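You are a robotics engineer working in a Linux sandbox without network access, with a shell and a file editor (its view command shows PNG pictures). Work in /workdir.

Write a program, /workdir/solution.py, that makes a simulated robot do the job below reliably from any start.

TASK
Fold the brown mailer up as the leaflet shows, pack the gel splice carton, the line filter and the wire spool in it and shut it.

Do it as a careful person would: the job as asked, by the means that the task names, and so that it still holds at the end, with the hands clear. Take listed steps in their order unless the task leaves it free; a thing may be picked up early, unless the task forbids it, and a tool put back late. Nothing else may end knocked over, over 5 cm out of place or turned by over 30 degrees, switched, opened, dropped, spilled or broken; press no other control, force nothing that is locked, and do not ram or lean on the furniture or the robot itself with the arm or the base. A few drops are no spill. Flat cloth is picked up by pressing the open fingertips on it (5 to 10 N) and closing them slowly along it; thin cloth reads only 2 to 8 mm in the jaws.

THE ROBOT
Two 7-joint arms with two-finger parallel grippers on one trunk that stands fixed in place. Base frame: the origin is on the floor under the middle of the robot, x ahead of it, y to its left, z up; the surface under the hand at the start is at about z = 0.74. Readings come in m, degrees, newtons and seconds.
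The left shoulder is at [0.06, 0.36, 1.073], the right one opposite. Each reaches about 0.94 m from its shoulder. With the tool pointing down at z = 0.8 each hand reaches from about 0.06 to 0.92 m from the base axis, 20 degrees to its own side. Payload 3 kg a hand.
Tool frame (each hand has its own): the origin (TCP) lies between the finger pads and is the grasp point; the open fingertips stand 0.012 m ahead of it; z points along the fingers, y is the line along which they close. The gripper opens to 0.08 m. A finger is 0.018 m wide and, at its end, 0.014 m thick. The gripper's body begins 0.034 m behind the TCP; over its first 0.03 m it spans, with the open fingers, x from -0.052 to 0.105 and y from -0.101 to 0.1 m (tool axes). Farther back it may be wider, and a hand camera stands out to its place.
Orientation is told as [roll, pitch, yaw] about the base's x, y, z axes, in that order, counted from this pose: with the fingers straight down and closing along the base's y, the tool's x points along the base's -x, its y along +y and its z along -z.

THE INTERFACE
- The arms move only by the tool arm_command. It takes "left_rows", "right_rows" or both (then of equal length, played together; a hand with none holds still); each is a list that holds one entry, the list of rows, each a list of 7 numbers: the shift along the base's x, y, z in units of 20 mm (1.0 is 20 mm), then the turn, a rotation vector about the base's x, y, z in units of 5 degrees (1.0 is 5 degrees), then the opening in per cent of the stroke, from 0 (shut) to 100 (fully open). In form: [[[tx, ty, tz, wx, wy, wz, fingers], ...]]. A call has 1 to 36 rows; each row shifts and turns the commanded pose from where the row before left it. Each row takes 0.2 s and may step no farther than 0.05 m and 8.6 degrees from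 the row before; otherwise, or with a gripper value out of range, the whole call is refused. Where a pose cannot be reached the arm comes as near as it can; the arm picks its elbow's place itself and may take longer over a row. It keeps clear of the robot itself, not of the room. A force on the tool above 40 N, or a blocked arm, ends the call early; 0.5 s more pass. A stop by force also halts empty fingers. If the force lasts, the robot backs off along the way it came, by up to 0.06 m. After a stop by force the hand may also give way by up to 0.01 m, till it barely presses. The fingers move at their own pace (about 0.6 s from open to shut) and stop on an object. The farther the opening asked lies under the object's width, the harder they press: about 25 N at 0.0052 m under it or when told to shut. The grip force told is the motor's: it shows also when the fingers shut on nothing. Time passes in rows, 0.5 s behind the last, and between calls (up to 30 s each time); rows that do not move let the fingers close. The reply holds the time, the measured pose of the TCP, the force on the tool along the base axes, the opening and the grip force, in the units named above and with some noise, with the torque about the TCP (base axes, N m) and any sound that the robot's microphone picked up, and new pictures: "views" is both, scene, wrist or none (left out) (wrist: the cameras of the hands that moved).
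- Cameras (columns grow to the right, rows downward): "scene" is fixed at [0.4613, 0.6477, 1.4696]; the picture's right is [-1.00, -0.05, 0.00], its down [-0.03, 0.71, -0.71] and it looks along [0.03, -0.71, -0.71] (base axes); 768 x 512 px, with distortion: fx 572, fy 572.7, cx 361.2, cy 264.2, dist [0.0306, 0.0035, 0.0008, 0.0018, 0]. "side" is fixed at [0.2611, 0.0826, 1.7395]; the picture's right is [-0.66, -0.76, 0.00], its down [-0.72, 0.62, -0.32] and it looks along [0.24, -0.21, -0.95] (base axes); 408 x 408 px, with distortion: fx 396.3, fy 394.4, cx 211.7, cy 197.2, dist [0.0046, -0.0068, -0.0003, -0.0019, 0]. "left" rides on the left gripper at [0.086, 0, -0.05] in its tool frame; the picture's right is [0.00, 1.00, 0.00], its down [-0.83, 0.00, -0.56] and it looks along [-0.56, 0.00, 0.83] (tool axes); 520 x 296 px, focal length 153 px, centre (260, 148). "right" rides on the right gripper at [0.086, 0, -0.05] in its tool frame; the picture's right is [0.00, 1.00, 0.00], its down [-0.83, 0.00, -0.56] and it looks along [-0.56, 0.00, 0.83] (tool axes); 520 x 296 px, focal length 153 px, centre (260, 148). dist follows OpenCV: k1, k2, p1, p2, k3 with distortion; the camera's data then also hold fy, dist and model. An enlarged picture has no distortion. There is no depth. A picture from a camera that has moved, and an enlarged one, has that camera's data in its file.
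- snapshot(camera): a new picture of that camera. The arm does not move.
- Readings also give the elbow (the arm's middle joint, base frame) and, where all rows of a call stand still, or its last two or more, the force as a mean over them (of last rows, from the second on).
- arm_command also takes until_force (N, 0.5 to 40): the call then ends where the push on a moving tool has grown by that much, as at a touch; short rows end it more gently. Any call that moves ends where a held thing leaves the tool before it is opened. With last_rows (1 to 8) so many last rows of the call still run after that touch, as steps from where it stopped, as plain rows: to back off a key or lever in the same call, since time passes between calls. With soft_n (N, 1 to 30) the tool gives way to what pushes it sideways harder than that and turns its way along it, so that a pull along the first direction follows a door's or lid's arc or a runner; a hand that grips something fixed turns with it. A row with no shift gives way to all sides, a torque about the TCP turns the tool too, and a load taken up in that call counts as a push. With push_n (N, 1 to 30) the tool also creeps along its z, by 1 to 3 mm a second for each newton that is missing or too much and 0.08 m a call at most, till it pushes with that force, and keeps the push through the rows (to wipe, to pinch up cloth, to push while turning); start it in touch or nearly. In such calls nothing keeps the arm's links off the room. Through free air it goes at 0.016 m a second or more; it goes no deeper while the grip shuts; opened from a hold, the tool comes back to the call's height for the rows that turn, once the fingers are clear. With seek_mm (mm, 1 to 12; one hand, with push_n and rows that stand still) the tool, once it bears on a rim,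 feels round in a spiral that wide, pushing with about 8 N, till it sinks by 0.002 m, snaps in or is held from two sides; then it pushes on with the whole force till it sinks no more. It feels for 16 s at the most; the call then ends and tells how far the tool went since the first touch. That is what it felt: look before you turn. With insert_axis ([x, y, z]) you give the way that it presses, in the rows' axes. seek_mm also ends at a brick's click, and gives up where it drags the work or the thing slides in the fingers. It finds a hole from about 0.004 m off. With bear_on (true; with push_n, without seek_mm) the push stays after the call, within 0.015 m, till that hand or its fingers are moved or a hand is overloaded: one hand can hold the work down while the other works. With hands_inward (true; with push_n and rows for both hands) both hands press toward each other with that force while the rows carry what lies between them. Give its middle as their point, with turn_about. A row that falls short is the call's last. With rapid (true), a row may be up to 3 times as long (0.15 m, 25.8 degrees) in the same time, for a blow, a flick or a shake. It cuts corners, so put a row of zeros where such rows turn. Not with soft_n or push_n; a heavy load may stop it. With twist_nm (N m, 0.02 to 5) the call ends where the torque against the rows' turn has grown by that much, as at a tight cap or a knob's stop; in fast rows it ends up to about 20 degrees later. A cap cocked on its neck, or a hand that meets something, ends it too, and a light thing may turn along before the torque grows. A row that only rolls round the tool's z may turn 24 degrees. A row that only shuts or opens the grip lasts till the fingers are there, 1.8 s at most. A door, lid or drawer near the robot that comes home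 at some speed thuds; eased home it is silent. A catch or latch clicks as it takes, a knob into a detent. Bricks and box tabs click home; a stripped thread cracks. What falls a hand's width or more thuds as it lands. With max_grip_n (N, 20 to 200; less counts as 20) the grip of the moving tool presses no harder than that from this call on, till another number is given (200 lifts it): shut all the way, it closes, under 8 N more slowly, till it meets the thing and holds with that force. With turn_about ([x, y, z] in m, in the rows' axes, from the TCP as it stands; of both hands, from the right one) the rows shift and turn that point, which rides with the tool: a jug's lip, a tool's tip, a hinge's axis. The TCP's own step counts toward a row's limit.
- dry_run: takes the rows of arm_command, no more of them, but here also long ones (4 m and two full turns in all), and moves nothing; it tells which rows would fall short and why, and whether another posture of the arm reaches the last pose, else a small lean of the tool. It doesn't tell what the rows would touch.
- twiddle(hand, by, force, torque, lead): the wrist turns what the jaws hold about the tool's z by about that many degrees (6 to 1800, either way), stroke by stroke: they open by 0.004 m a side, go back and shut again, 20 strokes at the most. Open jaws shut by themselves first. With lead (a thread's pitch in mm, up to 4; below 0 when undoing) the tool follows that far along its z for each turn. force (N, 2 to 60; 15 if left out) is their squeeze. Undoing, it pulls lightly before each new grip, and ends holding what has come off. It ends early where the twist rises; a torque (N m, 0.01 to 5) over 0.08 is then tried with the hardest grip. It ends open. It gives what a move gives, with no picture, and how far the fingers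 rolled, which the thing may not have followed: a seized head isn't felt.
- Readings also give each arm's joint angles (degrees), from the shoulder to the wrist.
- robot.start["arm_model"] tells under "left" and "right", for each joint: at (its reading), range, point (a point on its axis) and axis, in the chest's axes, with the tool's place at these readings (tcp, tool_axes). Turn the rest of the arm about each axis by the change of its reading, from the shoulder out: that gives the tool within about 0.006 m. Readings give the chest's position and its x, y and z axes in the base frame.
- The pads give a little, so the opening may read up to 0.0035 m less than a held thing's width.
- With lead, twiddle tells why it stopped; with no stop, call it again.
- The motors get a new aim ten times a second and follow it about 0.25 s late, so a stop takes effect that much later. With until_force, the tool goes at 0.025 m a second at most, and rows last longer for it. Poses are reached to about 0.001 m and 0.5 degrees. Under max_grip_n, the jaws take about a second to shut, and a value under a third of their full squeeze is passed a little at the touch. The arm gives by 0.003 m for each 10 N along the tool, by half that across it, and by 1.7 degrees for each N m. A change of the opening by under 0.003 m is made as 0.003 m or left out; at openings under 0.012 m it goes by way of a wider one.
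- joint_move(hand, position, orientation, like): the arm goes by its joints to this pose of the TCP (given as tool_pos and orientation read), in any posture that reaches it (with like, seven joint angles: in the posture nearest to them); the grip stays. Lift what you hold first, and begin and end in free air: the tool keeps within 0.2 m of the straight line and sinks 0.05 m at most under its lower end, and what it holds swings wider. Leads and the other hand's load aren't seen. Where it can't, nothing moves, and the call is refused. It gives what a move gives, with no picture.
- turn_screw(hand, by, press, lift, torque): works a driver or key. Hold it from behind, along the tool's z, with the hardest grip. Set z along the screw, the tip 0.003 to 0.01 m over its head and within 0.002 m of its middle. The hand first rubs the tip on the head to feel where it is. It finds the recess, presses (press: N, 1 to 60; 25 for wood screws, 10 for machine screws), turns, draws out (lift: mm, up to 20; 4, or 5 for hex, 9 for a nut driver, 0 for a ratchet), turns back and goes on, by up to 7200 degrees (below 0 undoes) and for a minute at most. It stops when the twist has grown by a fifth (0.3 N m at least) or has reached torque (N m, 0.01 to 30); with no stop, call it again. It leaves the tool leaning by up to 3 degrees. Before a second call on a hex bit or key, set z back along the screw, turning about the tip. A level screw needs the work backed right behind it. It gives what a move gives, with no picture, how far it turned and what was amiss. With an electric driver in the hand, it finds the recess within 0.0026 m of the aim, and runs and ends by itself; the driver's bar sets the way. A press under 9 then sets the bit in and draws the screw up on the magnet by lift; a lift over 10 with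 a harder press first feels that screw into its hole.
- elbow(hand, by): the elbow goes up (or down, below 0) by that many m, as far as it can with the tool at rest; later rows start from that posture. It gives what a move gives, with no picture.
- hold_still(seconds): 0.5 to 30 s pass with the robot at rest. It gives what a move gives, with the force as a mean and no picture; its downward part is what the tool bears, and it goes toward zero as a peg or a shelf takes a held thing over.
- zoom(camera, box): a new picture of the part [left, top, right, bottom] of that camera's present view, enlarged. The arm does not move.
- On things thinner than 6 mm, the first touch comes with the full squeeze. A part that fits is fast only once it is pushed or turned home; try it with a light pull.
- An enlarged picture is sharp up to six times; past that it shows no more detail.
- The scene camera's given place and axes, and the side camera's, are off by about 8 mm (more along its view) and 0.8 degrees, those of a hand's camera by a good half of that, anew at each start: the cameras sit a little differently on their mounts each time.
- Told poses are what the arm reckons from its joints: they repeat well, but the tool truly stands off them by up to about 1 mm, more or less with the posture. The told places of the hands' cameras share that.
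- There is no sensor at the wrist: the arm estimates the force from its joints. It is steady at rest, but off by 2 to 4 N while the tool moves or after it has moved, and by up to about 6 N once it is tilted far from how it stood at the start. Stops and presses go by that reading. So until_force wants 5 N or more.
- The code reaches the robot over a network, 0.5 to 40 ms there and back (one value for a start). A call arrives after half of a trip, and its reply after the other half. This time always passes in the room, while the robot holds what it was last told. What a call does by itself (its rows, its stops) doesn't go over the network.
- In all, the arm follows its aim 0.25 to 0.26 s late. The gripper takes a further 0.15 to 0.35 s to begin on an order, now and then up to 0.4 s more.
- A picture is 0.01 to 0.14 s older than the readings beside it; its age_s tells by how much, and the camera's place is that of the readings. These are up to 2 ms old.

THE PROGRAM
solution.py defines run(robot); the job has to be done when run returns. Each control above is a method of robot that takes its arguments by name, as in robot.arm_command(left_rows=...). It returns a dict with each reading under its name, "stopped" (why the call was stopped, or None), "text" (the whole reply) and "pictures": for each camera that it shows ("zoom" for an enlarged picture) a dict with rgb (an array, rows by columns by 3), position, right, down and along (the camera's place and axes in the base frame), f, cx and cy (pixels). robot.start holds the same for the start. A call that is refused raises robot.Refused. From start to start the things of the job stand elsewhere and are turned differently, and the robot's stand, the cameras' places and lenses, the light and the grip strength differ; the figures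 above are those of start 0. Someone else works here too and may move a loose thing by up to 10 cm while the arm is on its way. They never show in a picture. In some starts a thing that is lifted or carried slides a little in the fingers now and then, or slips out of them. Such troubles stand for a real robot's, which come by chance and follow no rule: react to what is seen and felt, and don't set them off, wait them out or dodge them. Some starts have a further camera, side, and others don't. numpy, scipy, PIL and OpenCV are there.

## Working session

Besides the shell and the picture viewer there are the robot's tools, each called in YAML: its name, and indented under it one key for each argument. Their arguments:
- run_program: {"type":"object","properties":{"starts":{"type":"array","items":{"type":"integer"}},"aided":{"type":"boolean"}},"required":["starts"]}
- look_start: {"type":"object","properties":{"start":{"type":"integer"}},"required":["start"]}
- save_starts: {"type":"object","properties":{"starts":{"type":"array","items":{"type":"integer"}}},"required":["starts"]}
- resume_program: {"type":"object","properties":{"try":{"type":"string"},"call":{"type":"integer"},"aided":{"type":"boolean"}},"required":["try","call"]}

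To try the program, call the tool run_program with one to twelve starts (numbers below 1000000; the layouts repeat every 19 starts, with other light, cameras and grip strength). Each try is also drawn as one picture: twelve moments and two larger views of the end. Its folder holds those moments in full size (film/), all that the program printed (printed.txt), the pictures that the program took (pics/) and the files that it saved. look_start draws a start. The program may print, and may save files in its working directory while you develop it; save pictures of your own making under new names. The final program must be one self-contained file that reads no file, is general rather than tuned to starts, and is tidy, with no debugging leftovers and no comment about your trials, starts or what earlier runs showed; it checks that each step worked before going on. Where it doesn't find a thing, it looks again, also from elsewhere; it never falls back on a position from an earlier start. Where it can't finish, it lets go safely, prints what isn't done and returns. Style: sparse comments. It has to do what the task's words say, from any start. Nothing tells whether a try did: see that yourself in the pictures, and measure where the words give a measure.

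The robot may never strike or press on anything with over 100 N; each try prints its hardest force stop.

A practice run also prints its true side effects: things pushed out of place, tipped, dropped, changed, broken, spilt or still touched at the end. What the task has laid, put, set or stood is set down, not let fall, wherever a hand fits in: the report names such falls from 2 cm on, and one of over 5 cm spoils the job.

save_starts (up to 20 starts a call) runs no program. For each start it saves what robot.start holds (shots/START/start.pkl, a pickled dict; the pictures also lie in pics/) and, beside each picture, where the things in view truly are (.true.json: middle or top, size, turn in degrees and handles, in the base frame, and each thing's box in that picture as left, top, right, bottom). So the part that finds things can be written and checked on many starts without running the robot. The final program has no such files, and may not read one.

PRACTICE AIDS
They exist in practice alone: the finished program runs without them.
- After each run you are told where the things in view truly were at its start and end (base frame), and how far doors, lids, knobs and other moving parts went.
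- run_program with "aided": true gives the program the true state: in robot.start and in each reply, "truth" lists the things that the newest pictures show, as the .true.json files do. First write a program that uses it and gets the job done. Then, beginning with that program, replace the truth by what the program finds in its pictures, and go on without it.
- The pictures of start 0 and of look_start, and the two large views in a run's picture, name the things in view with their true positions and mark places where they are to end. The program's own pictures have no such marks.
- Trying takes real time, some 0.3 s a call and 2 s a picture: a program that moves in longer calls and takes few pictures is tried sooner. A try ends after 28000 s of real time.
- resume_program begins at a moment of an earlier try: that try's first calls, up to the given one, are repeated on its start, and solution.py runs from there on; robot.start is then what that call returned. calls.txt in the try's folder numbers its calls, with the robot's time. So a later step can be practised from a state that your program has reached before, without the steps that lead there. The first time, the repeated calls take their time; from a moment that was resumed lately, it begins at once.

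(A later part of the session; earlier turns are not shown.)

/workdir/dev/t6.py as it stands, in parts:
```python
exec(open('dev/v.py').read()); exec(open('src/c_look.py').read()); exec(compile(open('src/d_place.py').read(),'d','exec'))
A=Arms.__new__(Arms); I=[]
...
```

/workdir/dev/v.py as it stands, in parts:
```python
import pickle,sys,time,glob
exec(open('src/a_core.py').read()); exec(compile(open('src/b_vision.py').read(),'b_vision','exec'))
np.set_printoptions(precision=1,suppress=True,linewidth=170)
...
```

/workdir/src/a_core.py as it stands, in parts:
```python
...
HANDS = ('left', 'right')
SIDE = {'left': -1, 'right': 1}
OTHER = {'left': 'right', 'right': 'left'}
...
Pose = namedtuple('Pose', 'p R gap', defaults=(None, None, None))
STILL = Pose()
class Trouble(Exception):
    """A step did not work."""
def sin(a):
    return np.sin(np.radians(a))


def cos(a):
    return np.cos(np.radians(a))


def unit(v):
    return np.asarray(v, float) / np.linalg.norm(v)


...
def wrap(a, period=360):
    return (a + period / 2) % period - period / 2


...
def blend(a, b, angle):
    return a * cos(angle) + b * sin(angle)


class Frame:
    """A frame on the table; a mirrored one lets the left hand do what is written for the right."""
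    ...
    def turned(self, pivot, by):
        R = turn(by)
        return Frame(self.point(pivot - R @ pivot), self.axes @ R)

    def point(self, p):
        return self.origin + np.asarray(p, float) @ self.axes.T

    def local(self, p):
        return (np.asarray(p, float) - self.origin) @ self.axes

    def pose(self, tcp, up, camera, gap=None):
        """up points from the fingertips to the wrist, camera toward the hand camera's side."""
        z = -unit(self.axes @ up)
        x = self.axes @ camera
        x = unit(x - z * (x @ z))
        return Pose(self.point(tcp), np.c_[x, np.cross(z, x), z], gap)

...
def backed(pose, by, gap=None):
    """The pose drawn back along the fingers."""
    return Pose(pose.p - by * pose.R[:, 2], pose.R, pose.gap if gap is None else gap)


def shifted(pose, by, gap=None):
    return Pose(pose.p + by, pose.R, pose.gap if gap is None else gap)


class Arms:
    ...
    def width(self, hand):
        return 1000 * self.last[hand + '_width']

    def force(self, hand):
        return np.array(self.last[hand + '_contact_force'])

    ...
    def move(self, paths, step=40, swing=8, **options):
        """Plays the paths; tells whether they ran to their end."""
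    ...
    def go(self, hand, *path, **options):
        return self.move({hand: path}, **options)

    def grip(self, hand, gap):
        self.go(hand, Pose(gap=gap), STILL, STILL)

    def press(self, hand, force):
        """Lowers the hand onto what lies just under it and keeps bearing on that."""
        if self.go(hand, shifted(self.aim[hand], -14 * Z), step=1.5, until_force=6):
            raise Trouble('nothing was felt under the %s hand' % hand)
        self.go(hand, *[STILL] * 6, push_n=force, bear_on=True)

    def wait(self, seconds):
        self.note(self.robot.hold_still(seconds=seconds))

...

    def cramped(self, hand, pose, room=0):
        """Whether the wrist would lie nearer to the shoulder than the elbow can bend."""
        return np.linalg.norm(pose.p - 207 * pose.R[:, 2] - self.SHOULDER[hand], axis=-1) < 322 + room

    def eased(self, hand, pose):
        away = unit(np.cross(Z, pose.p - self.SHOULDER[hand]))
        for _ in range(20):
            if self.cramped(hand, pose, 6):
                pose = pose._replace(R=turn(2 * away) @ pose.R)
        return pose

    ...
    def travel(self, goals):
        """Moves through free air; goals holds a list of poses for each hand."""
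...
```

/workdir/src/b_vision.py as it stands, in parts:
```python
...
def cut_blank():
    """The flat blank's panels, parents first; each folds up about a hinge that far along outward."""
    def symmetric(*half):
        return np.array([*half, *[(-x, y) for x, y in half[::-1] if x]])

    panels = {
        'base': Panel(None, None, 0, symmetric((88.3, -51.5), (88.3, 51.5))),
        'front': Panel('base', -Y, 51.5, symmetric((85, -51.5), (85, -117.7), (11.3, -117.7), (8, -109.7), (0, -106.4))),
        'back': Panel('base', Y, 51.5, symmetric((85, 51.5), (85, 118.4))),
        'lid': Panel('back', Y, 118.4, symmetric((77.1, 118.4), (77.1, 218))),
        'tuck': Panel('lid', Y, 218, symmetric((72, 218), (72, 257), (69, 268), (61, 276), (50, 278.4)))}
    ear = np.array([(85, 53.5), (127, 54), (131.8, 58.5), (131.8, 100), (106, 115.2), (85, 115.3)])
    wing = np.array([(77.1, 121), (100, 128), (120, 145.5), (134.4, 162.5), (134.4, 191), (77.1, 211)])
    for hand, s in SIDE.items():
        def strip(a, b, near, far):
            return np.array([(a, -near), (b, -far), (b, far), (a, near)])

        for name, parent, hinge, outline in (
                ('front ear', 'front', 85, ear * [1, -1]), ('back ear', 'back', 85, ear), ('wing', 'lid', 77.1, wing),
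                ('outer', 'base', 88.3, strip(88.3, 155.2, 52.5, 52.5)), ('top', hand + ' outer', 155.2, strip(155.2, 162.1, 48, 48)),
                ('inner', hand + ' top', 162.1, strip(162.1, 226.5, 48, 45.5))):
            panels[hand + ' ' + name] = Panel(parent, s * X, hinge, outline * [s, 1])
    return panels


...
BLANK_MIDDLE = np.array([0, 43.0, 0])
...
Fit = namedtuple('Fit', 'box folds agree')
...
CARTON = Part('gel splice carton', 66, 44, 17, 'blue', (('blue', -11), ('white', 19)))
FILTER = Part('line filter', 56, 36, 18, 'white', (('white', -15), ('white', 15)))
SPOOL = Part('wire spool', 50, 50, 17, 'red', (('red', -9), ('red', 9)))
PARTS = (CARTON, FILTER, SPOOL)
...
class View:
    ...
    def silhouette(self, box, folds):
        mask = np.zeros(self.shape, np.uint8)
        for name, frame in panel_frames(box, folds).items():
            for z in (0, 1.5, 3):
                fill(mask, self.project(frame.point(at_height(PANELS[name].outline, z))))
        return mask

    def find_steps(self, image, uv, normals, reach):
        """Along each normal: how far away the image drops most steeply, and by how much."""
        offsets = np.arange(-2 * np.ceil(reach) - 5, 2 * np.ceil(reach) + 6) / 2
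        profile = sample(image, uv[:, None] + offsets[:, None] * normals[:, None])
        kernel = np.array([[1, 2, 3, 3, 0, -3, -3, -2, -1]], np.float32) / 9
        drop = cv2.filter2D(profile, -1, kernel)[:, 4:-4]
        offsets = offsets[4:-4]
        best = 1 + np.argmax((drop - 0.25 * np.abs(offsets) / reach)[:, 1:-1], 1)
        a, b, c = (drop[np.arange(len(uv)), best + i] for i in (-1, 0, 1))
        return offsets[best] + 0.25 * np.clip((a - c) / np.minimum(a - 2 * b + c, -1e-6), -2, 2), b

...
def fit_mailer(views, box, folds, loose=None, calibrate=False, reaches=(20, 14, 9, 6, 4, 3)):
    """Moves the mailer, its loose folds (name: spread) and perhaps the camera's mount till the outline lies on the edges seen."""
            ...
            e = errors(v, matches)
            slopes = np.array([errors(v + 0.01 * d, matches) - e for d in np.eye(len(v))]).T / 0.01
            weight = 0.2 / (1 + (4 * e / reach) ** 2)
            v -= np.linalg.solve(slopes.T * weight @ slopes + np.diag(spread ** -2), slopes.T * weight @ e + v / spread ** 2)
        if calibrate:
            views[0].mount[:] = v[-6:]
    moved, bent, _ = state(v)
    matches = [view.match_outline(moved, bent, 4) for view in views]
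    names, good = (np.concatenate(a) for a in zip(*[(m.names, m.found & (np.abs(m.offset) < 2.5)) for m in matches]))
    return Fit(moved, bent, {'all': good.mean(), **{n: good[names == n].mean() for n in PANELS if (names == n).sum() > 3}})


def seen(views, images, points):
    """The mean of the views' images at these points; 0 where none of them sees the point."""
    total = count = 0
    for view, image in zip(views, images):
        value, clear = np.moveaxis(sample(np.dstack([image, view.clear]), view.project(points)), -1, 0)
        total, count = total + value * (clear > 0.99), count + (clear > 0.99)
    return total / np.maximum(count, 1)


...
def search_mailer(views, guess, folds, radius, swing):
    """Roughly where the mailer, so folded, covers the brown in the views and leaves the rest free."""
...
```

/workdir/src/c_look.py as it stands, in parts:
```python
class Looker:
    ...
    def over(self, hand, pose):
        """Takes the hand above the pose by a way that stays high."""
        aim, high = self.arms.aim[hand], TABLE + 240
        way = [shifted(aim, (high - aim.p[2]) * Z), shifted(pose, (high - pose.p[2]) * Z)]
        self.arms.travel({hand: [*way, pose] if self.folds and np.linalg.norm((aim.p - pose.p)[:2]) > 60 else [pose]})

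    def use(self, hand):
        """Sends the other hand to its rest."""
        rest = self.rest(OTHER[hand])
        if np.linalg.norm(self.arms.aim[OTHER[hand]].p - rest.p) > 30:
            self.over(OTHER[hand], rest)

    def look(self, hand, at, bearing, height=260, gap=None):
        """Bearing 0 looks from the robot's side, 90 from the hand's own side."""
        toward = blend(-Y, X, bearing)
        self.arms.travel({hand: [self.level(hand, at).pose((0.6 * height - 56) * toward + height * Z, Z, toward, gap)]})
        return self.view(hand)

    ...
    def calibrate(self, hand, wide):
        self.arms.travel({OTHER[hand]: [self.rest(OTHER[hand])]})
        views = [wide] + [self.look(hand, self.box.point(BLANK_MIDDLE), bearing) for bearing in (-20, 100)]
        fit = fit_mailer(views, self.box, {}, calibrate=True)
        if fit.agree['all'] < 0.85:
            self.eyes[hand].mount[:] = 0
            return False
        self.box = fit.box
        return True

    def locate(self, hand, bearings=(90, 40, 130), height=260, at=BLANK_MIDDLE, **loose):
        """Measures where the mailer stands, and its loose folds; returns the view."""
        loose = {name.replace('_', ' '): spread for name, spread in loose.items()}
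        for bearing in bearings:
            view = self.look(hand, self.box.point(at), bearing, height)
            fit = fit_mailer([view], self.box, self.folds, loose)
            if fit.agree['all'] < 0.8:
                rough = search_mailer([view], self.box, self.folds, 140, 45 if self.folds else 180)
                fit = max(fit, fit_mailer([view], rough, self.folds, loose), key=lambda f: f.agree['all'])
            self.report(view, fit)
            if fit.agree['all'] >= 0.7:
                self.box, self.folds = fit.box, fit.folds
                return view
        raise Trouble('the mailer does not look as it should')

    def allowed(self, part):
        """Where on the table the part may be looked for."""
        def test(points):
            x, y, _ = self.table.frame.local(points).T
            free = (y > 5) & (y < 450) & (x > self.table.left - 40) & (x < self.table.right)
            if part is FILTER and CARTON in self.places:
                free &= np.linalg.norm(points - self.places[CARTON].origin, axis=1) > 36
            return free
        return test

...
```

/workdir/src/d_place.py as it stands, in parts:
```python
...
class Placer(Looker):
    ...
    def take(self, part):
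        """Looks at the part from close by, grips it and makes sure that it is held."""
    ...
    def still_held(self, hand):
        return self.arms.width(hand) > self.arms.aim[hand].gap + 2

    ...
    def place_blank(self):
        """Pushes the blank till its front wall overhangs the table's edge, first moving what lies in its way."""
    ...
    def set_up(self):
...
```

```bash
cd /workdir; python3 - <<'E'
s=open('src/a_core.py').read()
a=s.index("    def cramped("); b=s.index("    def eased(")
s=s[:a]+'''    def reach(self, hand, pose):
        return np.linalg.norm(pose.p - 207 * pose.R[:, 2] - self.SHOULDER[hand], axis=-1)

    def strained(self, hand, pose, room=0):
        """Whether the wrist would lie too near to the shoulder, or too far from it."""
        return abs(self.reach(hand, pose) - 552) > 230 - room

'''+s[b:]
s=s.replace("""        away = unit(np.cross(Z, pose.p - self.SHOULDER[hand]))
        for _ in range(20):
            if self.cramped(hand, pose, 6):
""","""        away = unit(np.cross(Z, pose.p - self.SHOULDER[hand])) * np.sign(552 - self.reach(hand, pose))
        for _ in range(20):
            if self.strained(hand, pose, 6):
""")
s=s.replace("""    def grip(self, hand, gap):""","""    def insist(self, hand, *path, **options):
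        \"\"\"Like go, for moves in which the fingers may lose touch with what they squeeze.\"\"\"
        return any(self.go(hand, *path, **options) for _ in range(5))

    def grip(self, hand, gap):""")
s=s.replace("""    def wait(self, seconds):""","""    def bear_down(self, hand, force):
        for _ in range(8):
            missing = force - self.force(hand)[2]
            if missing < 2:
                break
            self.go(hand, shifted(self.aim[hand], -min(2, 0.2 * missing) * Z), STILL, STILL)

    def wait(self, seconds):""")
open('src/a_core.py','w').write(s)
s=open('src/d_place.py').read().replace("cramped","strained"); open('src/d_place.py','w').write(s)

s=open('src/b_vision.py').read()
s=s.replace("""    def find_steps(self""","""    def misfit(self, box, folds):
        \"\"\"How many pixels speak against the mailer standing so.\"\"\"
        mask = self.silhouette(box, folds)
        near = cv2.dilate(mask, np.ones((121, 121))) & self.clear
        wrong = near & np.where(mask, self.grey, self.card > 0.6)
        return int(cv2.morphologyEx(wrong.astype(np.uint8), cv2.MORPH_OPEN, np.ones((3, 3))).sum())

    def find_steps(self""")
open('src/b_vision.py','w').write(s)

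s=open('src/c_look.py').read()
a=s.index("    def locate("); b=s.index("    def allowed(")
s=s[:a]+'''    def locate(self, hand, bearings=(90, 50, 125), made=None):
        """Measures where the mailer stands and how its folds are set; returns those of the folds just made that are not seen."""
        made = made or {}
        folds = {**self.folds, **made}
        loose = {name: 6 for name in folds if name.split()[-1] not in ('outer', 'top', 'inner')}
        if folds.get('back'):
            loose['lid'] = 4
        at = self.box.point(40 * Z if folds.get('back') else BLANK_MIDDLE)
        for bearing in bearings:
            view = self.look(hand, at, bearing)
            fit = fit_mailer([view], self.box, folds, loose)
            if fit.agree < 0.8:
                rough = search_mailer([view], self.box, folds, 140, 45 if folds else 180)
                fit = max(fit, fit_mailer([view], rough, folds, loose), key=lambda f: f.agree)
            misfit = view.misfit(fit.box, fit.folds)
            undone = [name for name in made if view.misfit(fit.box, {**fit.folds, name: self.folds.get(name, 0)}) < misfit - 60]
            if undone:
                before = {**folds, **{name: self.folds.get(name, 0) for name in undone}}
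                fit = fit_mailer([view], fit.box, before, {name: 6 for name in loose if before.get(name)})
            self.report(view, fit, undone)
            if fit.agree >= 0.65:
                self.box, self.folds = fit.box, {name: angle for name, angle in fit.folds.items() if angle}
                return undone
        raise Trouble('the mailer does not look as it should')

'''+s[b:]
s=s.replace("fit.agree['all']","fit.agree")
open('src/c_look.py','w').write(s)
s=open('src/b_vision.py').read()
a=s.index("    names, good = (np.concatenate"); b=s.index("def seen(")
s=s[:a]+"    return Fit(moved, bent, np.concatenate([m.found & (np.abs(m.offset) < 2.5) for m in matches]).mean())\n\n\n"+s[b:]
open('src/b_vision.py','w').write(s)
E
cat > src/e_fold.py <<'E'


def front_wall(angle):
    """Directions up along the front wall and toward its inner face."""
    return blend(-Y, Z, angle), blend(Z, Y, angle)


FRONT_HINGE = np.array([0, -51.5, 1.5])
BACK_HINGE = np.array([0, 51.5, 1.5])
SIDE_HINGE = np.array([88.3, 0, 1.5])
LID_HINGE = np.array([0, 53.0, 68.4])


class Folder(Placer):
    """The single moves of the job."""

    def withdraw(self, hand, by):
        """Draws the hand back along its fingers and takes it to its own side."""
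        out, rest = backed(self.arms.aim[hand], by), self.rest(hand)
        self.arms.go(hand, out, step=25)
        self.arms.travel({hand: [Pose((out.p + rest.p) / 2 * [1, 1, 0] + rest.p * Z, out.R), rest]})

    def pinch(self, hand, grasp, what):
        arms = self.arms
        arms.travel({hand: [shifted(backed(grasp, 50), 60 * Z), backed(grasp, 50)]})
        arms.go(hand, grasp, step=15)
        self.close_on(hand, what)

    def close_on(self, hand, what):
        self.arms.grip(hand, 0)
        if not 1.5 < self.arms.width(hand) < 5:
            raise Trouble('the %s is not in the fingers' % what)

    def let_go(self, hand, gap):
        self.arms.grip(hand, gap)
        self.withdraw(hand, 50)

    def raise_front_wall(self):
        """One hand pins the base; the other scoops the overhanging wall up and bends it well over."""
        arms, box = self.arms, self.box
        hold = box.tips((-45, 22, 11), blend(Z, Y, 26), Y, 24)

        def finger(y, z, lean):
            up, camera = blend(Z, -Y, lean), blend(-Y, -Z, lean)
            return box.tips(np.array([55, y, z]) + 9 * camera, up, camera, 0)

        def behind(angle, r=57, lean=30):
            along, inward = front_wall(angle)
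            return finger(*(FRONT_HINGE + r * along - 1.5 * inward)[1:], lean)

        self.use('left')
        arms.travel({'left': [shifted(hold, 120 * box.axes[:, 0] * -1 + 150 * Z), shifted(hold, 60 * Z)]})
        arms.travel({'right': [finger(-140, 100, 15)]})
        arms.move({'left': [hold], 'right': [finger(-132, 20, 15)]}, step=15)
        arms.press('left', 26)
        arms.go('right', finger(-130, -14, 15), finger(-118, -14, 15), step=8)
        arms.go('right', finger(-114.5, -7, 15), finger(-113, 0, 16), behind(10, 61, 20), behind(20, 59, 25), step=4)
        arms.go('right', *[behind(a) for a in steps(20, 130, 8)], *[behind(a) for a in steps(130, 148, 2)])
        arms.wait(10)
        arms.go('right', *[behind(a) for a in steps(148, 70, 8)])
        arms.go('left', backed(arms.aim['left'], 40), step=15)
        self.withdraw('right', 40)
        self.withdraw('left', 60)

    def on_front_wall(self, box, hand, angle, lean=30, gap=None):
        along, _ = front_wall(angle)
        return box.side(hand).pose(FRONT_HINGE + 50 * X + 58 * along, blend(along, X, lean), X, gap)

    def take_front_wall(self, hand, lean=30):
        self.pinch(hand, self.on_front_wall(self.box, hand, self.folds['front'], lean, 36), 'front wall')

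    def slide_to_work(self, hand):
        frame = self.table.frame
        work = Frame(frame.point((self.goal.real, self.depth, 0)), frame.axes)
        self.arms.go(hand, self.on_front_wall(work, hand, self.folds['front']), step=6, swing=2)
        self.box = work

    def tilted(self, hand, angle, pivot=88.3):
        """The mailer's frame with that hand's side lifted."""
        s = SIDE[hand]
        return self.box.turned(np.array([-s * pivot, 0, 0]), -s * angle * Y)

    def fold_back_ear(self, hand):
        """The holder tilts the blank so that a finger gets under the ear."""
        arms, box, holder = self.arms, self.box.side(hand), OTHER[hand]
        pivot = 88 if self.folds.get(holder + ' back ear') else 127

        def hold(tilt):
            return self.on_front_wall(self.tilted(hand, tilt, pivot), holder, 88)

        def finger(x, z, lean, tilt=0):
            up, camera = blend(Z, X, lean), blend(X, -Z, lean)
            return box.tips(box.local(self.tilted(hand, tilt, pivot).side(hand).point((x, 86, z))) + 9 * camera, up, camera, 0)

        def behind(angle, reach, lean, tilt=0):
            return finger(85 + reach * cos(angle) + 1.5 * sin(angle), 1.5 + reach * sin(angle) - 1.5 * cos(angle), lean, tilt)

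        arms.travel({hand: [finger(150, 130, 20)]})
        arms.go(holder, hold(0), *[hold(t) for t in steps(0, 11, 3)], step=6, swing=3)
        arms.go(hand, finger(146, 20, 20, 11), finger(146, -16, 20, 11), finger(133, -16, 20, 11), step=12)
        lift = [finger(128, -8, 20, 9), finger(125, 0, 20, 7), behind(12, 39, 20, 5), behind(24, 37, 20, 2), behind(36, 36, 20)]
        arms.move({hand: lift, holder: [hold(t) for t in (9, 7, 5, 2, 0)]}, step=5)
        arms.go(hand, *[behind(a, 36, max(0, 20 - (a - 36) / 4)) for a in steps(36, 154, 8)])
        arms.wait(5)
        arms.go(hand, *[behind(a, 36, 0) for a in steps(154, 70, 12)])
        arms.go(hand, backed(arms.aim[hand], 60))

    def fold_front_ear(self, hand):
        arms, wall = self.arms, 83
        along, inward = front_wall(wall)

        def behind(angle, r=42):
            ear, face = blend(X, inward, angle), blend(-inward, X, angle)
            clear = 1.5 + 9 * abs(face @ X) + 14 * abs(face @ inward)
            return self.box.side(hand).tips(FRONT_HINGE + 85 * X + r * along + 32 * ear + clear * face, along, X, 0)

        arms.go(OTHER[hand], self.on_front_wall(self.box, OTHER[hand], wall), step=4)
        arms.travel({hand: [behind(-20, 110)]})
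        arms.go(hand, behind(-20), step=20)
        arms.go(hand, *[behind(a) for a in steps(-20, 162, 10)])
        arms.wait(5)
        arms.go(hand, *[behind(a) for a in steps(162, 70, 14)], behind(70, 110))

    def on_lid_corner(self, box, hand, wall, lid, gap=None):
        along = blend(Y, Z, wall + lid)
        corner = BACK_HINGE + 66.9 * blend(Y, Z, wall) + 89 * along + 72 * X
        return box.side(hand).pose(corner, blend(along, X, 55), X, gap)

    def raise_back_wall(self):
        """The right hand tilts the blank by its front wall; the left takes the lid's corner and stands it up."""
        arms = self.arms

        def front(tilt):
            return self.on_front_wall(self.tilted('left', tilt), 'right', 86, lean=0)

        def lid(tilt, wall, gap=None):
            return self.on_lid_corner(self.tilted('left', tilt), 'left', wall, -4 * wall / 89, gap)

        grasp = lid(35, 0, 80)
        arms.travel({'left': [shifted(backed(grasp, 50), 60 * Z)]})
        arms.go('right', *[front(t) for t in steps(0, 35, 4)], step=8, swing=4)
        arms.go('left', backed(grasp, 50), step=25)
        arms.go('left', grasp, step=15)
        self.close_on('left', 'lid')
        way = [(35 * (1 - t), 46 * t) for t in steps(0, 1, 0.1)] + [(0, w) for w in steps(46, 89, 4)]
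        arms.move({'right': [front(t) for t, _ in way], 'left': [lid(*state) for state in way]}, step=12, swing=5)
        arms.bear_down('left', 15)
        self.let_go('right', 36)

    def take_lid_corner(self, hand):
        self.pinch(hand, self.on_lid_corner(self.box, hand, self.folds['back'], self.folds.get('lid', 0), 50), 'lid')

    def roll_side(self, hand, lean):
        """Rolls the side over the ears, clamps it and pushes its tab home, the holder leaning the lid forward."""
        arms, box, holder = self.arms, self.box.side(hand), OTHER[hand]
        held = arms.aim[holder]

        def hold(tilt):
            lifted = self.tilted(hand, tilt)
            return Pose(lifted.point(self.box.local(held.p)), lifted.axes @ self.box.axes.T @ held.R)

        def tips(x, z, roll, gap=0):
            return box.tips((x, -5, z), blend(Z, X, roll), -Y, gap)

        def astride(outer, inner, roll, reach, gap=None):
            """One finger bears on the inner wall, reach from its hinge; the angles are from the table."""
            hinge = SIDE_HINGE + 66.9 * blend(X, Z, outer) + 6.9 * blend(X, Z, (outer + inner) / 2)
            across, face = blend(X, -Z, roll), blend(X, Z, inner - 90)
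            pad = hinge + reach * blend(X, Z, inner) + 1.5 * face + 14 * across * (across @ face > 0)
            if gap is None:
                outside = blend(X, Z, outer - 90)
                top = SIDE_HINGE + 68.4 * blend(X, Z, outer) + 1.5 * outside
                gap = max((outside @ (top - pad)) / (outside @ across), (top - pad) @ across)
            return tips(*(pad + gap / 2 * across)[::2], roll, gap)

        arms.travel({hand: [tips(262, 110, 20)]})
        arms.go(holder, hold(3), hold(6), step=5, swing=2)
        arms.go(hand, tips(258, 14, 20), step=20)
        arms.go(hand, tips(238, 14, 20), step=8)
        arms.move({hand: [tips(232, 26, 22), tips(226, 38, 24)], holder: [hold(3), hold(0)]}, step=5)
        arms.go(hand, tips(210, 60, 26), astride(25, 75, 30, 54, 0), step=12)
        for state in ((45, 100, 40, 54, 40), (53, 120, 45, 54, 70), (60, 140, 52, 54), (70, 160, 50, 52), (80, 178, 44, 50),
                      (86, 195, 35, 48), (88, 212, 26, 46), (90, 228, 14, 43), (90, 236, -2, 41), (90, 242, -18, 40),
                      (90, 256, -18, 35), (90, 270, -18, 31), (90, 270, -9, 31)):
            arms.insist(hand, astride(*state), STILL, STILL, step=10, swing=4)
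        arms.insist(hand, tips(84.5, 38, 0, 9.5), *[STILL] * 5, step=10)
        if lean:
            arms.go(holder, shifted(arms.aim[holder], -lean * self.box.axes[:, 1]), step=2)
        arms.go(hand, *[STILL] * 12, push_n=28, bear_on=True)
        self.let_go(holder, 50)
        arms.grip(hand, 32)
        arms.go(hand, tips(84.5, 100, 0, 32), step=20)
        self.withdraw(hand, 20)

    def put_in(self, part, hold, x, floor):
        """Carries the held part low to the mailer's side, lifts it over the wall and lowers it as far as the hand fits."""
        arms, box, hand = self.arms, self.box, hold.hand
        aside, level = SIDE[hand] * 280, max(-20, box.local(arms.aim[hand].p)[1])
        x_axis = self.places[part].axes @ hold.R[:, 0]
        shift = (self.places[part].axes @ hold.p) @ x_axis

        def tips(x, y, z):
            return box.tips((x, y, z), Z, -Y)

        y = -8 - np.clip(shift, -8, 8)
        arms.go(hand, shifted(arms.aim[hand], 12 * Z), shifted(arms.aim[hand], 28 * Z), step=12)
        for way in ([tips(aside, level, 36), tips(aside, -20, 36)], [tips(aside * 0.8, -20, 90), tips(x, -20, 90)]):
            if not self.still_held(hand):
                break
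            arms.travel({hand: way})
        if self.still_held(hand):
            arms.go(hand, tips(x, y, 88), tips(x, y, 40), step=20)
            arms.go(hand, tips(x, y, max(25.5, floor + 8.5)), step=4, until_force=8)
            arms.grip(hand, part.width + 7)
            arms.go(hand, tips(x, y, 60), tips(x, -20, 95), step=20)
        arms.travel({hand: [tips(aside, -20, max(120, box.local(arms.aim[hand].p)[2])), self.rest(hand)]})

    def on_tuck(self, hand, lid=0, tuck=0, gap=None):
        along = blend(Z, -Y, lid + tuck)
        at = LID_HINGE + 99.6 * blend(Z, -Y, lid) + 42 * along + 60 * X
        return self.box.side(hand).pose(at, blend(along, X, 65), X, gap)

    def fold_wings_and_tuck(self, hand):
        """The other hand holds the lid by the tuck flap, and bends that along with the second wing."""
        arms, holder = self.arms, OTHER[hand]

        def pad(x, ahead, gap=44):
            return self.box.side(hand).tips(LID_HINGE + [x, gap / 2 - ahead, 55], blend(Z, X, 72), X, gap)

        self.pinch(holder, self.on_tuck(holder, -1, 0, 50), 'tuck flap')
        arms.bear_down(holder, 8)
        arms.travel({hand: [shifted(pad(170, -30), 60 * Z), pad(170, -30)]})
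        arms.go(hand, pad(122, -28), step=20)
        arms.go(hand, *[pad(80 + 44 * cos(a), 44 * sin(a) - 12) for a in steps(0, 90, 10)], step=10)
        arms.go(hand, pad(64, 30, 38), pad(52, 26, 30), step=8)
        arms.go(hand, pad(50, 18, 21), STILL, pad(50, 11.5, 14), STILL, STILL)
        arms.wait(5)
        if self.folds.get(holder + ' wing'):
            arms.go(holder, *[self.on_tuck(holder, 0, t) for t in steps(0, 88, 6)])
            arms.wait(3)
            arms.go(holder, *[self.on_tuck(holder, 0, t) for t in steps(88, 55, 6)])
        arms.go(hand, pad(52, 26, 34), STILL, pad(80, 32), pad(130, 32), step=12)
        self.withdraw(hand, 20)
        self.let_go(holder, 50)

    def steady(self, hand):
        at = self.box.side(hand).tips((90.5, -12, 76), blend(Z, X, 42), X, 50)
        self.arms.travel({hand: [shifted(at, 50 * Z + 30 * SIDE[hand] * self.box.axes[:, 0])]})
        self.arms.go(hand, at, step=15)
        self.arms.go(hand, shifted(at, -14 * Z), step=1.5, until_force=6)
        self.arms.bear_down(hand, 18)

    def shut_lid(self, hand):
        arms, box, hinge = self.arms, self.box.side(hand), LID_HINGE - 1.5 * Y

        def astride(lid, tuck, gap=58):
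            """The front fingertip bears on the tuck flap, the rear one on the lid."""
            along = blend(Z, -Y, lid)
            front = hinge + 99.6 * along + 38 * blend(Z, -Y, lid + tuck) + 1.5 * blend(Y, Z, lid + tuck)
            root = hinge + 1.5 * blend(Y, Z, lid) - front
            rear = front + root - along * (root @ along + np.sqrt(gap ** 2 - root @ root + (root @ along) ** 2))
            return box.tips((front + rear) / 2, np.cross(X, rear - front), X, gap)

        def on_lid(lid, lean, gap=78):
            touch = hinge + 46 * blend(Z, -Y, lid) + 1.5 * blend(Y, Z, lid)
            return box.tips(touch - gap / 2 * blend(Y, -Z, lean), blend(Z, Y, lean), X, gap)

        self.steady(OTHER[hand])
        first = astride(0, 46)
        arms.travel({hand: [shifted(backed(first, 40), 40 * Z), backed(first, 40)]})
        states = ((0, 46), (10, 55), (20, 65), (30, 75), (38, 85), (43, 98), (46, 110), (53, 111), (60, 111), (64, 109))
        arms.go(hand, *[astride(*state) for state in states], step=5, swing=3)
        for state in ((67, 6, 70), (73, 10), (80, 12), (87, 12)):
            arms.insist(hand, on_lid(*state), step=6, swing=4)
        arms.go(hand, shifted(arms.aim[hand], -12 * Z), step=1.5, until_force=8)
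        arms.bear_down(hand, 12)
        arms.wait(10)
        arms.go(hand, backed(arms.aim[hand], 80), step=10)
        self.withdraw(hand, 10)
        self.withdraw(OTHER[hand], 40)
E
cat > src/f_job.py <<'E'


class Job(Folder):
    """The steps of the job, each checked before the next."""

    def front(self):
        self.place_blank()
        self.raise_front_wall()
        return not self.locate('left', made={'front': 84})

    def ears(self, hand):
        holder = OTHER[hand]
        self.take_front_wall(holder)
        self.slide_to_work(holder)
        self.locate(hand)
        if not self.folds.get(hand + ' back ear'):
            self.fold_back_ear(hand)
        if not self.folds.get(hand + ' front ear'):
            self.fold_front_ear(hand)
        self.withdraw(hand, 20)
        self.let_go(holder, 36)
        return not self.locate(hand, made={hand + ' back ear': 91, hand + ' front ear': 91})

    def back(self):
        self.use('right')
        self.take_front_wall('right', lean=0)
        self.locate('left')
        self.raise_back_wall()
        return not self.locate('right', made={'back': 81})

    def side(self, hand):
        first = not self.folds.get(OTHER[hand] + ' outer')
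        if not first:
            self.use(OTHER[hand])
            self.take_lid_corner(OTHER[hand])
            self.locate(hand)
            self.arms.bear_down(OTHER[hand], 12)
        clicks = self.arms.clicks
        self.roll_side(hand, 14 if first else 0)
        undone = self.locate(hand, made={hand + ' outer': 90, hand + ' top': 90, hand + ' inner': 90, 'back': 88})
        return self.arms.clicks > clicks and not undone

    def pack(self, part, x, floor):
        hold = self.take(part)
        self.put_in(part, hold, x, floor)
        view = self.look(hold.hand, self.box.side(hold.hand).point((-100, 0, 40)), 90)
        self.report(view, Fit(self.box, self.folds, 0), [])
        del self.places[part]
        return True

    def wing(self, hand):
        self.use(OTHER[hand])
        self.locate(OTHER[hand])
        made = {hand + ' wing': 96, **({'tuck': 47} if self.folds.get(OTHER[hand] + ' wing') else {})}
        self.fold_wings_and_tuck(hand)
        return not self.locate(hand, made=made)

    def shut(self):
        self.use('right')
        self.shut_lid('left')
        return not self.locate('left', made={'lid': 90, 'tuck': 90})

    def steps(self):
        return [('raise the front wall', self.front), ('fold in the right ears', self.ears, 'right'),
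                ('fold in the left ears', self.ears, 'left'), ('raise the back wall', self.back),
                ('lock the right side', self.side, 'right'), ('lock the left side', self.side, 'left'),
                ('pack the carton', self.pack, CARTON, 22, 3), ('pack the filter', self.pack, FILTER, -26, 3),
                ('pack the spool', self.pack, SPOOL, 22, 20),
                ('fold in the right wing', self.wing, 'right'), ('fold in the left wing', self.wing, 'left'), ('shut the lid', self.shut)]
E
cat > dev/hook.py <<'E'


import pickle, traceback
np.set_printoptions(precision=1, suppress=True, linewidth=200, legacy='1.25')
def things(r): return {t['name'].replace('brown mailer ', ''): t for t in r.get('truth') or []}
NAMES = {'front': 'front wall', 'back': 'back wall', 'lid': 'lid', 'tuck': 'tuck flap'}
for h in HANDS: NAMES.update({h + ' front ear': h + ' front ear', h + ' back ear': h + ' back ear', h + ' wing': h + ' lid wing', h + ' outer': h + ' outer wall', h + ' top': h + ' wall top', h + ' inner': h + ' inner wall'})
def short(n): return ''.join(w[0] for w in n.split()).upper() if ' ' in n else n
class Spy:
    def __init__(s, r): s.r = r; s.start = r.start; s.Refused = r.Refused; s.n = 0; s.T = {}
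    def __getattr__(s, k):
        def f(**kw):
            out = getattr(s.r, k)(**kw); s.n += 1
            if k == 'zoom': s.T = things(out); s.pic = out['pictures']['zoom']
            if out.get('stopped') and 'grown' not in out['stopped'] and 'touch' not in out['stopped']: LOG.append(f"   ! {s.n} {out['stopped'][:90]}")
            for l in out['text'].split('\n'):
                if 'heard' in l: LOG.append(f'   ! {s.n} {l[:80]}')
            return out
        return f
LOG = []
def log(*a): LOG.append(' '.join(map(str, a))); open('log.txt', 'w').write('\n'.join(LOG))
class Dev(Job):
    def report(s, view, fit, undone):
        T = s.robot.T; m = T.get('brown mailer'); e = ''
        if m: e = 'err %s %.1f' % (-fit.box.local(np.array(m['centre']) * 1000)[:2], wrap(fit.box.yaw - m['yaw']))
        f = ' '.join('%s=%.0f' % (short(n), a) + ('/%.0f' % T[NAMES[n]]['now'] if 'now' in T.get(NAMES[n], {}) else '') for n, a in fit.folds.items() if a and a != 90)
        log('  %d seen' % s.robot.n, s.table.frame.local(fit.box.origin)[:2], '%.1f a%.2f m%d' % (wrap(fit.box.yaw - s.table.frame.yaw), fit.agree, view.misfit(fit.box, fit.folds)), e, f, undone or '')
        pickle.dump((s.robot.pic, view.mount, view.clear, fit.box.origin, fit.box.axes, fit.folds, T), open('v%03d.pkl' % s.robot.n, 'wb'))
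    def push(s, p): log('  push', p.hand, np.round(p.finger[0]), np.round(p.poses[-1][0]), round(np.degrees(p.poses[-1][1]))); super().push(p)
    def park(s, p, b): a = s.table.frame.local(s.places[p].origin); super().park(p, b); log('  park', p.name, a[:2], s.table.frame.local(s.places[p].origin)[:2])
    def spot(s, p, views, near=None):
        ok = super().spot(p, views, near); t = s.robot.T.get(p.name)
        log('  %d spot' % s.robot.n, p.name, ok and (s.places[p].origin[:2], s.places[p].q), t and ok and (s.places[p].origin - np.array(t['centre']) * 1000)[:2]); return ok
    def dump(s, name):
        s.arms.wait(0.5); log('##', s.robot.n, name, 't%.0f' % s.arms.last['time_s'])
        state = {k: v for k, v in s.__dict__.items() if k not in ('robot', 'arms')}
        open('state%03d.txt' % s.robot.n, 'w').write(repr(pack_state((state, s.arms.aim, s.arms.clicks, s.robot.n))))
def pack_state(x):
    if isinstance(x, Part): return ('P', PARTS.index(x))
    if isinstance(x, (Frame, Eye)): return ('O', type(x).__name__, pack_state(x.__dict__))
    if isinstance(x, tuple): return ('T', type(x).__name__, [pack_state(v) for v in x])
    if isinstance(x, dict): return ('D', [(pack_state(k), pack_state(v)) for k, v in x.items()])
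    if isinstance(x, np.ndarray): return ('A', x.tolist())
    return ('V', x.item() if isinstance(x, np.generic) else x)
def load_state(x):
    k = x[0]
    if k == 'P': return PARTS[x[1]]
    if k == 'O': o = object.__new__(globals()[x[1]]); o.__dict__.update(load_state(x[2])); return o
    if k == 'T': v = [load_state(i) for i in x[2]]; return tuple(v) if x[1] == 'tuple' else globals()[x[1]](*v)
    if k == 'D': return {load_state(a): load_state(b) for a, b in x[1]}
    return np.array(x[1]) if k == 'A' else x[1]
def run(robot):
    j = Dev(Spy(robot))
    try:
        if STATE:
            d, j.arms.aim, j.arms.clicks, j.robot.n = load_state(STATE); j.__dict__.update(d); j.arms.unsure = set()
        else:
            j.set_up(); log('table', j.table[1:], j.table.frame.origin[0].round(1), j.goal, j.depth, [e.mount for e in j.eyes.values()]); j.dump('-> 0')
        for i, (name, step, *args) in list(enumerate(j.steps()))[FIRST:LAST + 1]:
            if not step(*args): raise Trouble('failed: ' + name)
            j.dump(f'{name} -> {i + 1}')
        log('DONE')
    except Exception as e:
        log('TROUBLE', j.robot.n, repr(e), [f'{f.name}:{f.lineno}' for f in traceback.extract_tb(e.__traceback__)][1:])
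    print(LOG[-1])
E
cat > dev/mk <<'E'
#!/bin/bash
# mk FIRST LAST [run call]
cd /workdir; S=None; [ -n "$3" ] && S=$(cat runs/$(printf %03d $3)_*${5}/state$(printf %03d $4).txt)
(cat src/[a-f]_*.py dev/hook.py; echo "FIRST,LAST=$1,$2"; echo "STATE=$S") > solution.py; python3 -m py_compile solution.py && python3 dev/names.py
E
cat > dev/names.py <<'E'
import ast,builtins,symtable,re
s=open('/workdir/solution.py').read(); top=symtable.symtable(s,'s','exec'); G={x.get_name() for x in top.get_symbols() if x.is_assigned() or x.is_imported() or x.is_namespace()}|set(dir(builtins))
def w(t):
    for x in t.get_symbols():
        if x.is_global() and x.is_referenced() and x.get_name() not in G: print('undefined',x.get_name(),t.get_name())
    for c in t.get_children(): w(c)
w(top)
D=set(re.findall(r'def (\w+)',s))|set(re.findall(r'self\.(\w+)(?:, self\.\w+)* *=',s))|set(re.findall(r', self\.(\w+)(?:, self\.\w+)* =',s))|set(re.findall(r'^    (\w+)(?:, (?:\w+))* =',s,re.M))|{'SPREAD'}
print(*{a for a in re.findall(r'(?:self|arms)\.(\w+)',s) if a not in D})
E
cat > dev/lg <<'E'
#!/bin/bash
cd /workdir; if [ -z "$1" ] || [ "$1" = - ]; then d=$(ls -d runs/* | tail -1); else d=$(ls -d runs/$(printf %03d $1)_*$2 | head -1); fi; echo $d; cat $d/log.txt; echo
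E
chmod +x dev/lg dev/mk; dev/mk 0 11
```

```text
(no output)
```

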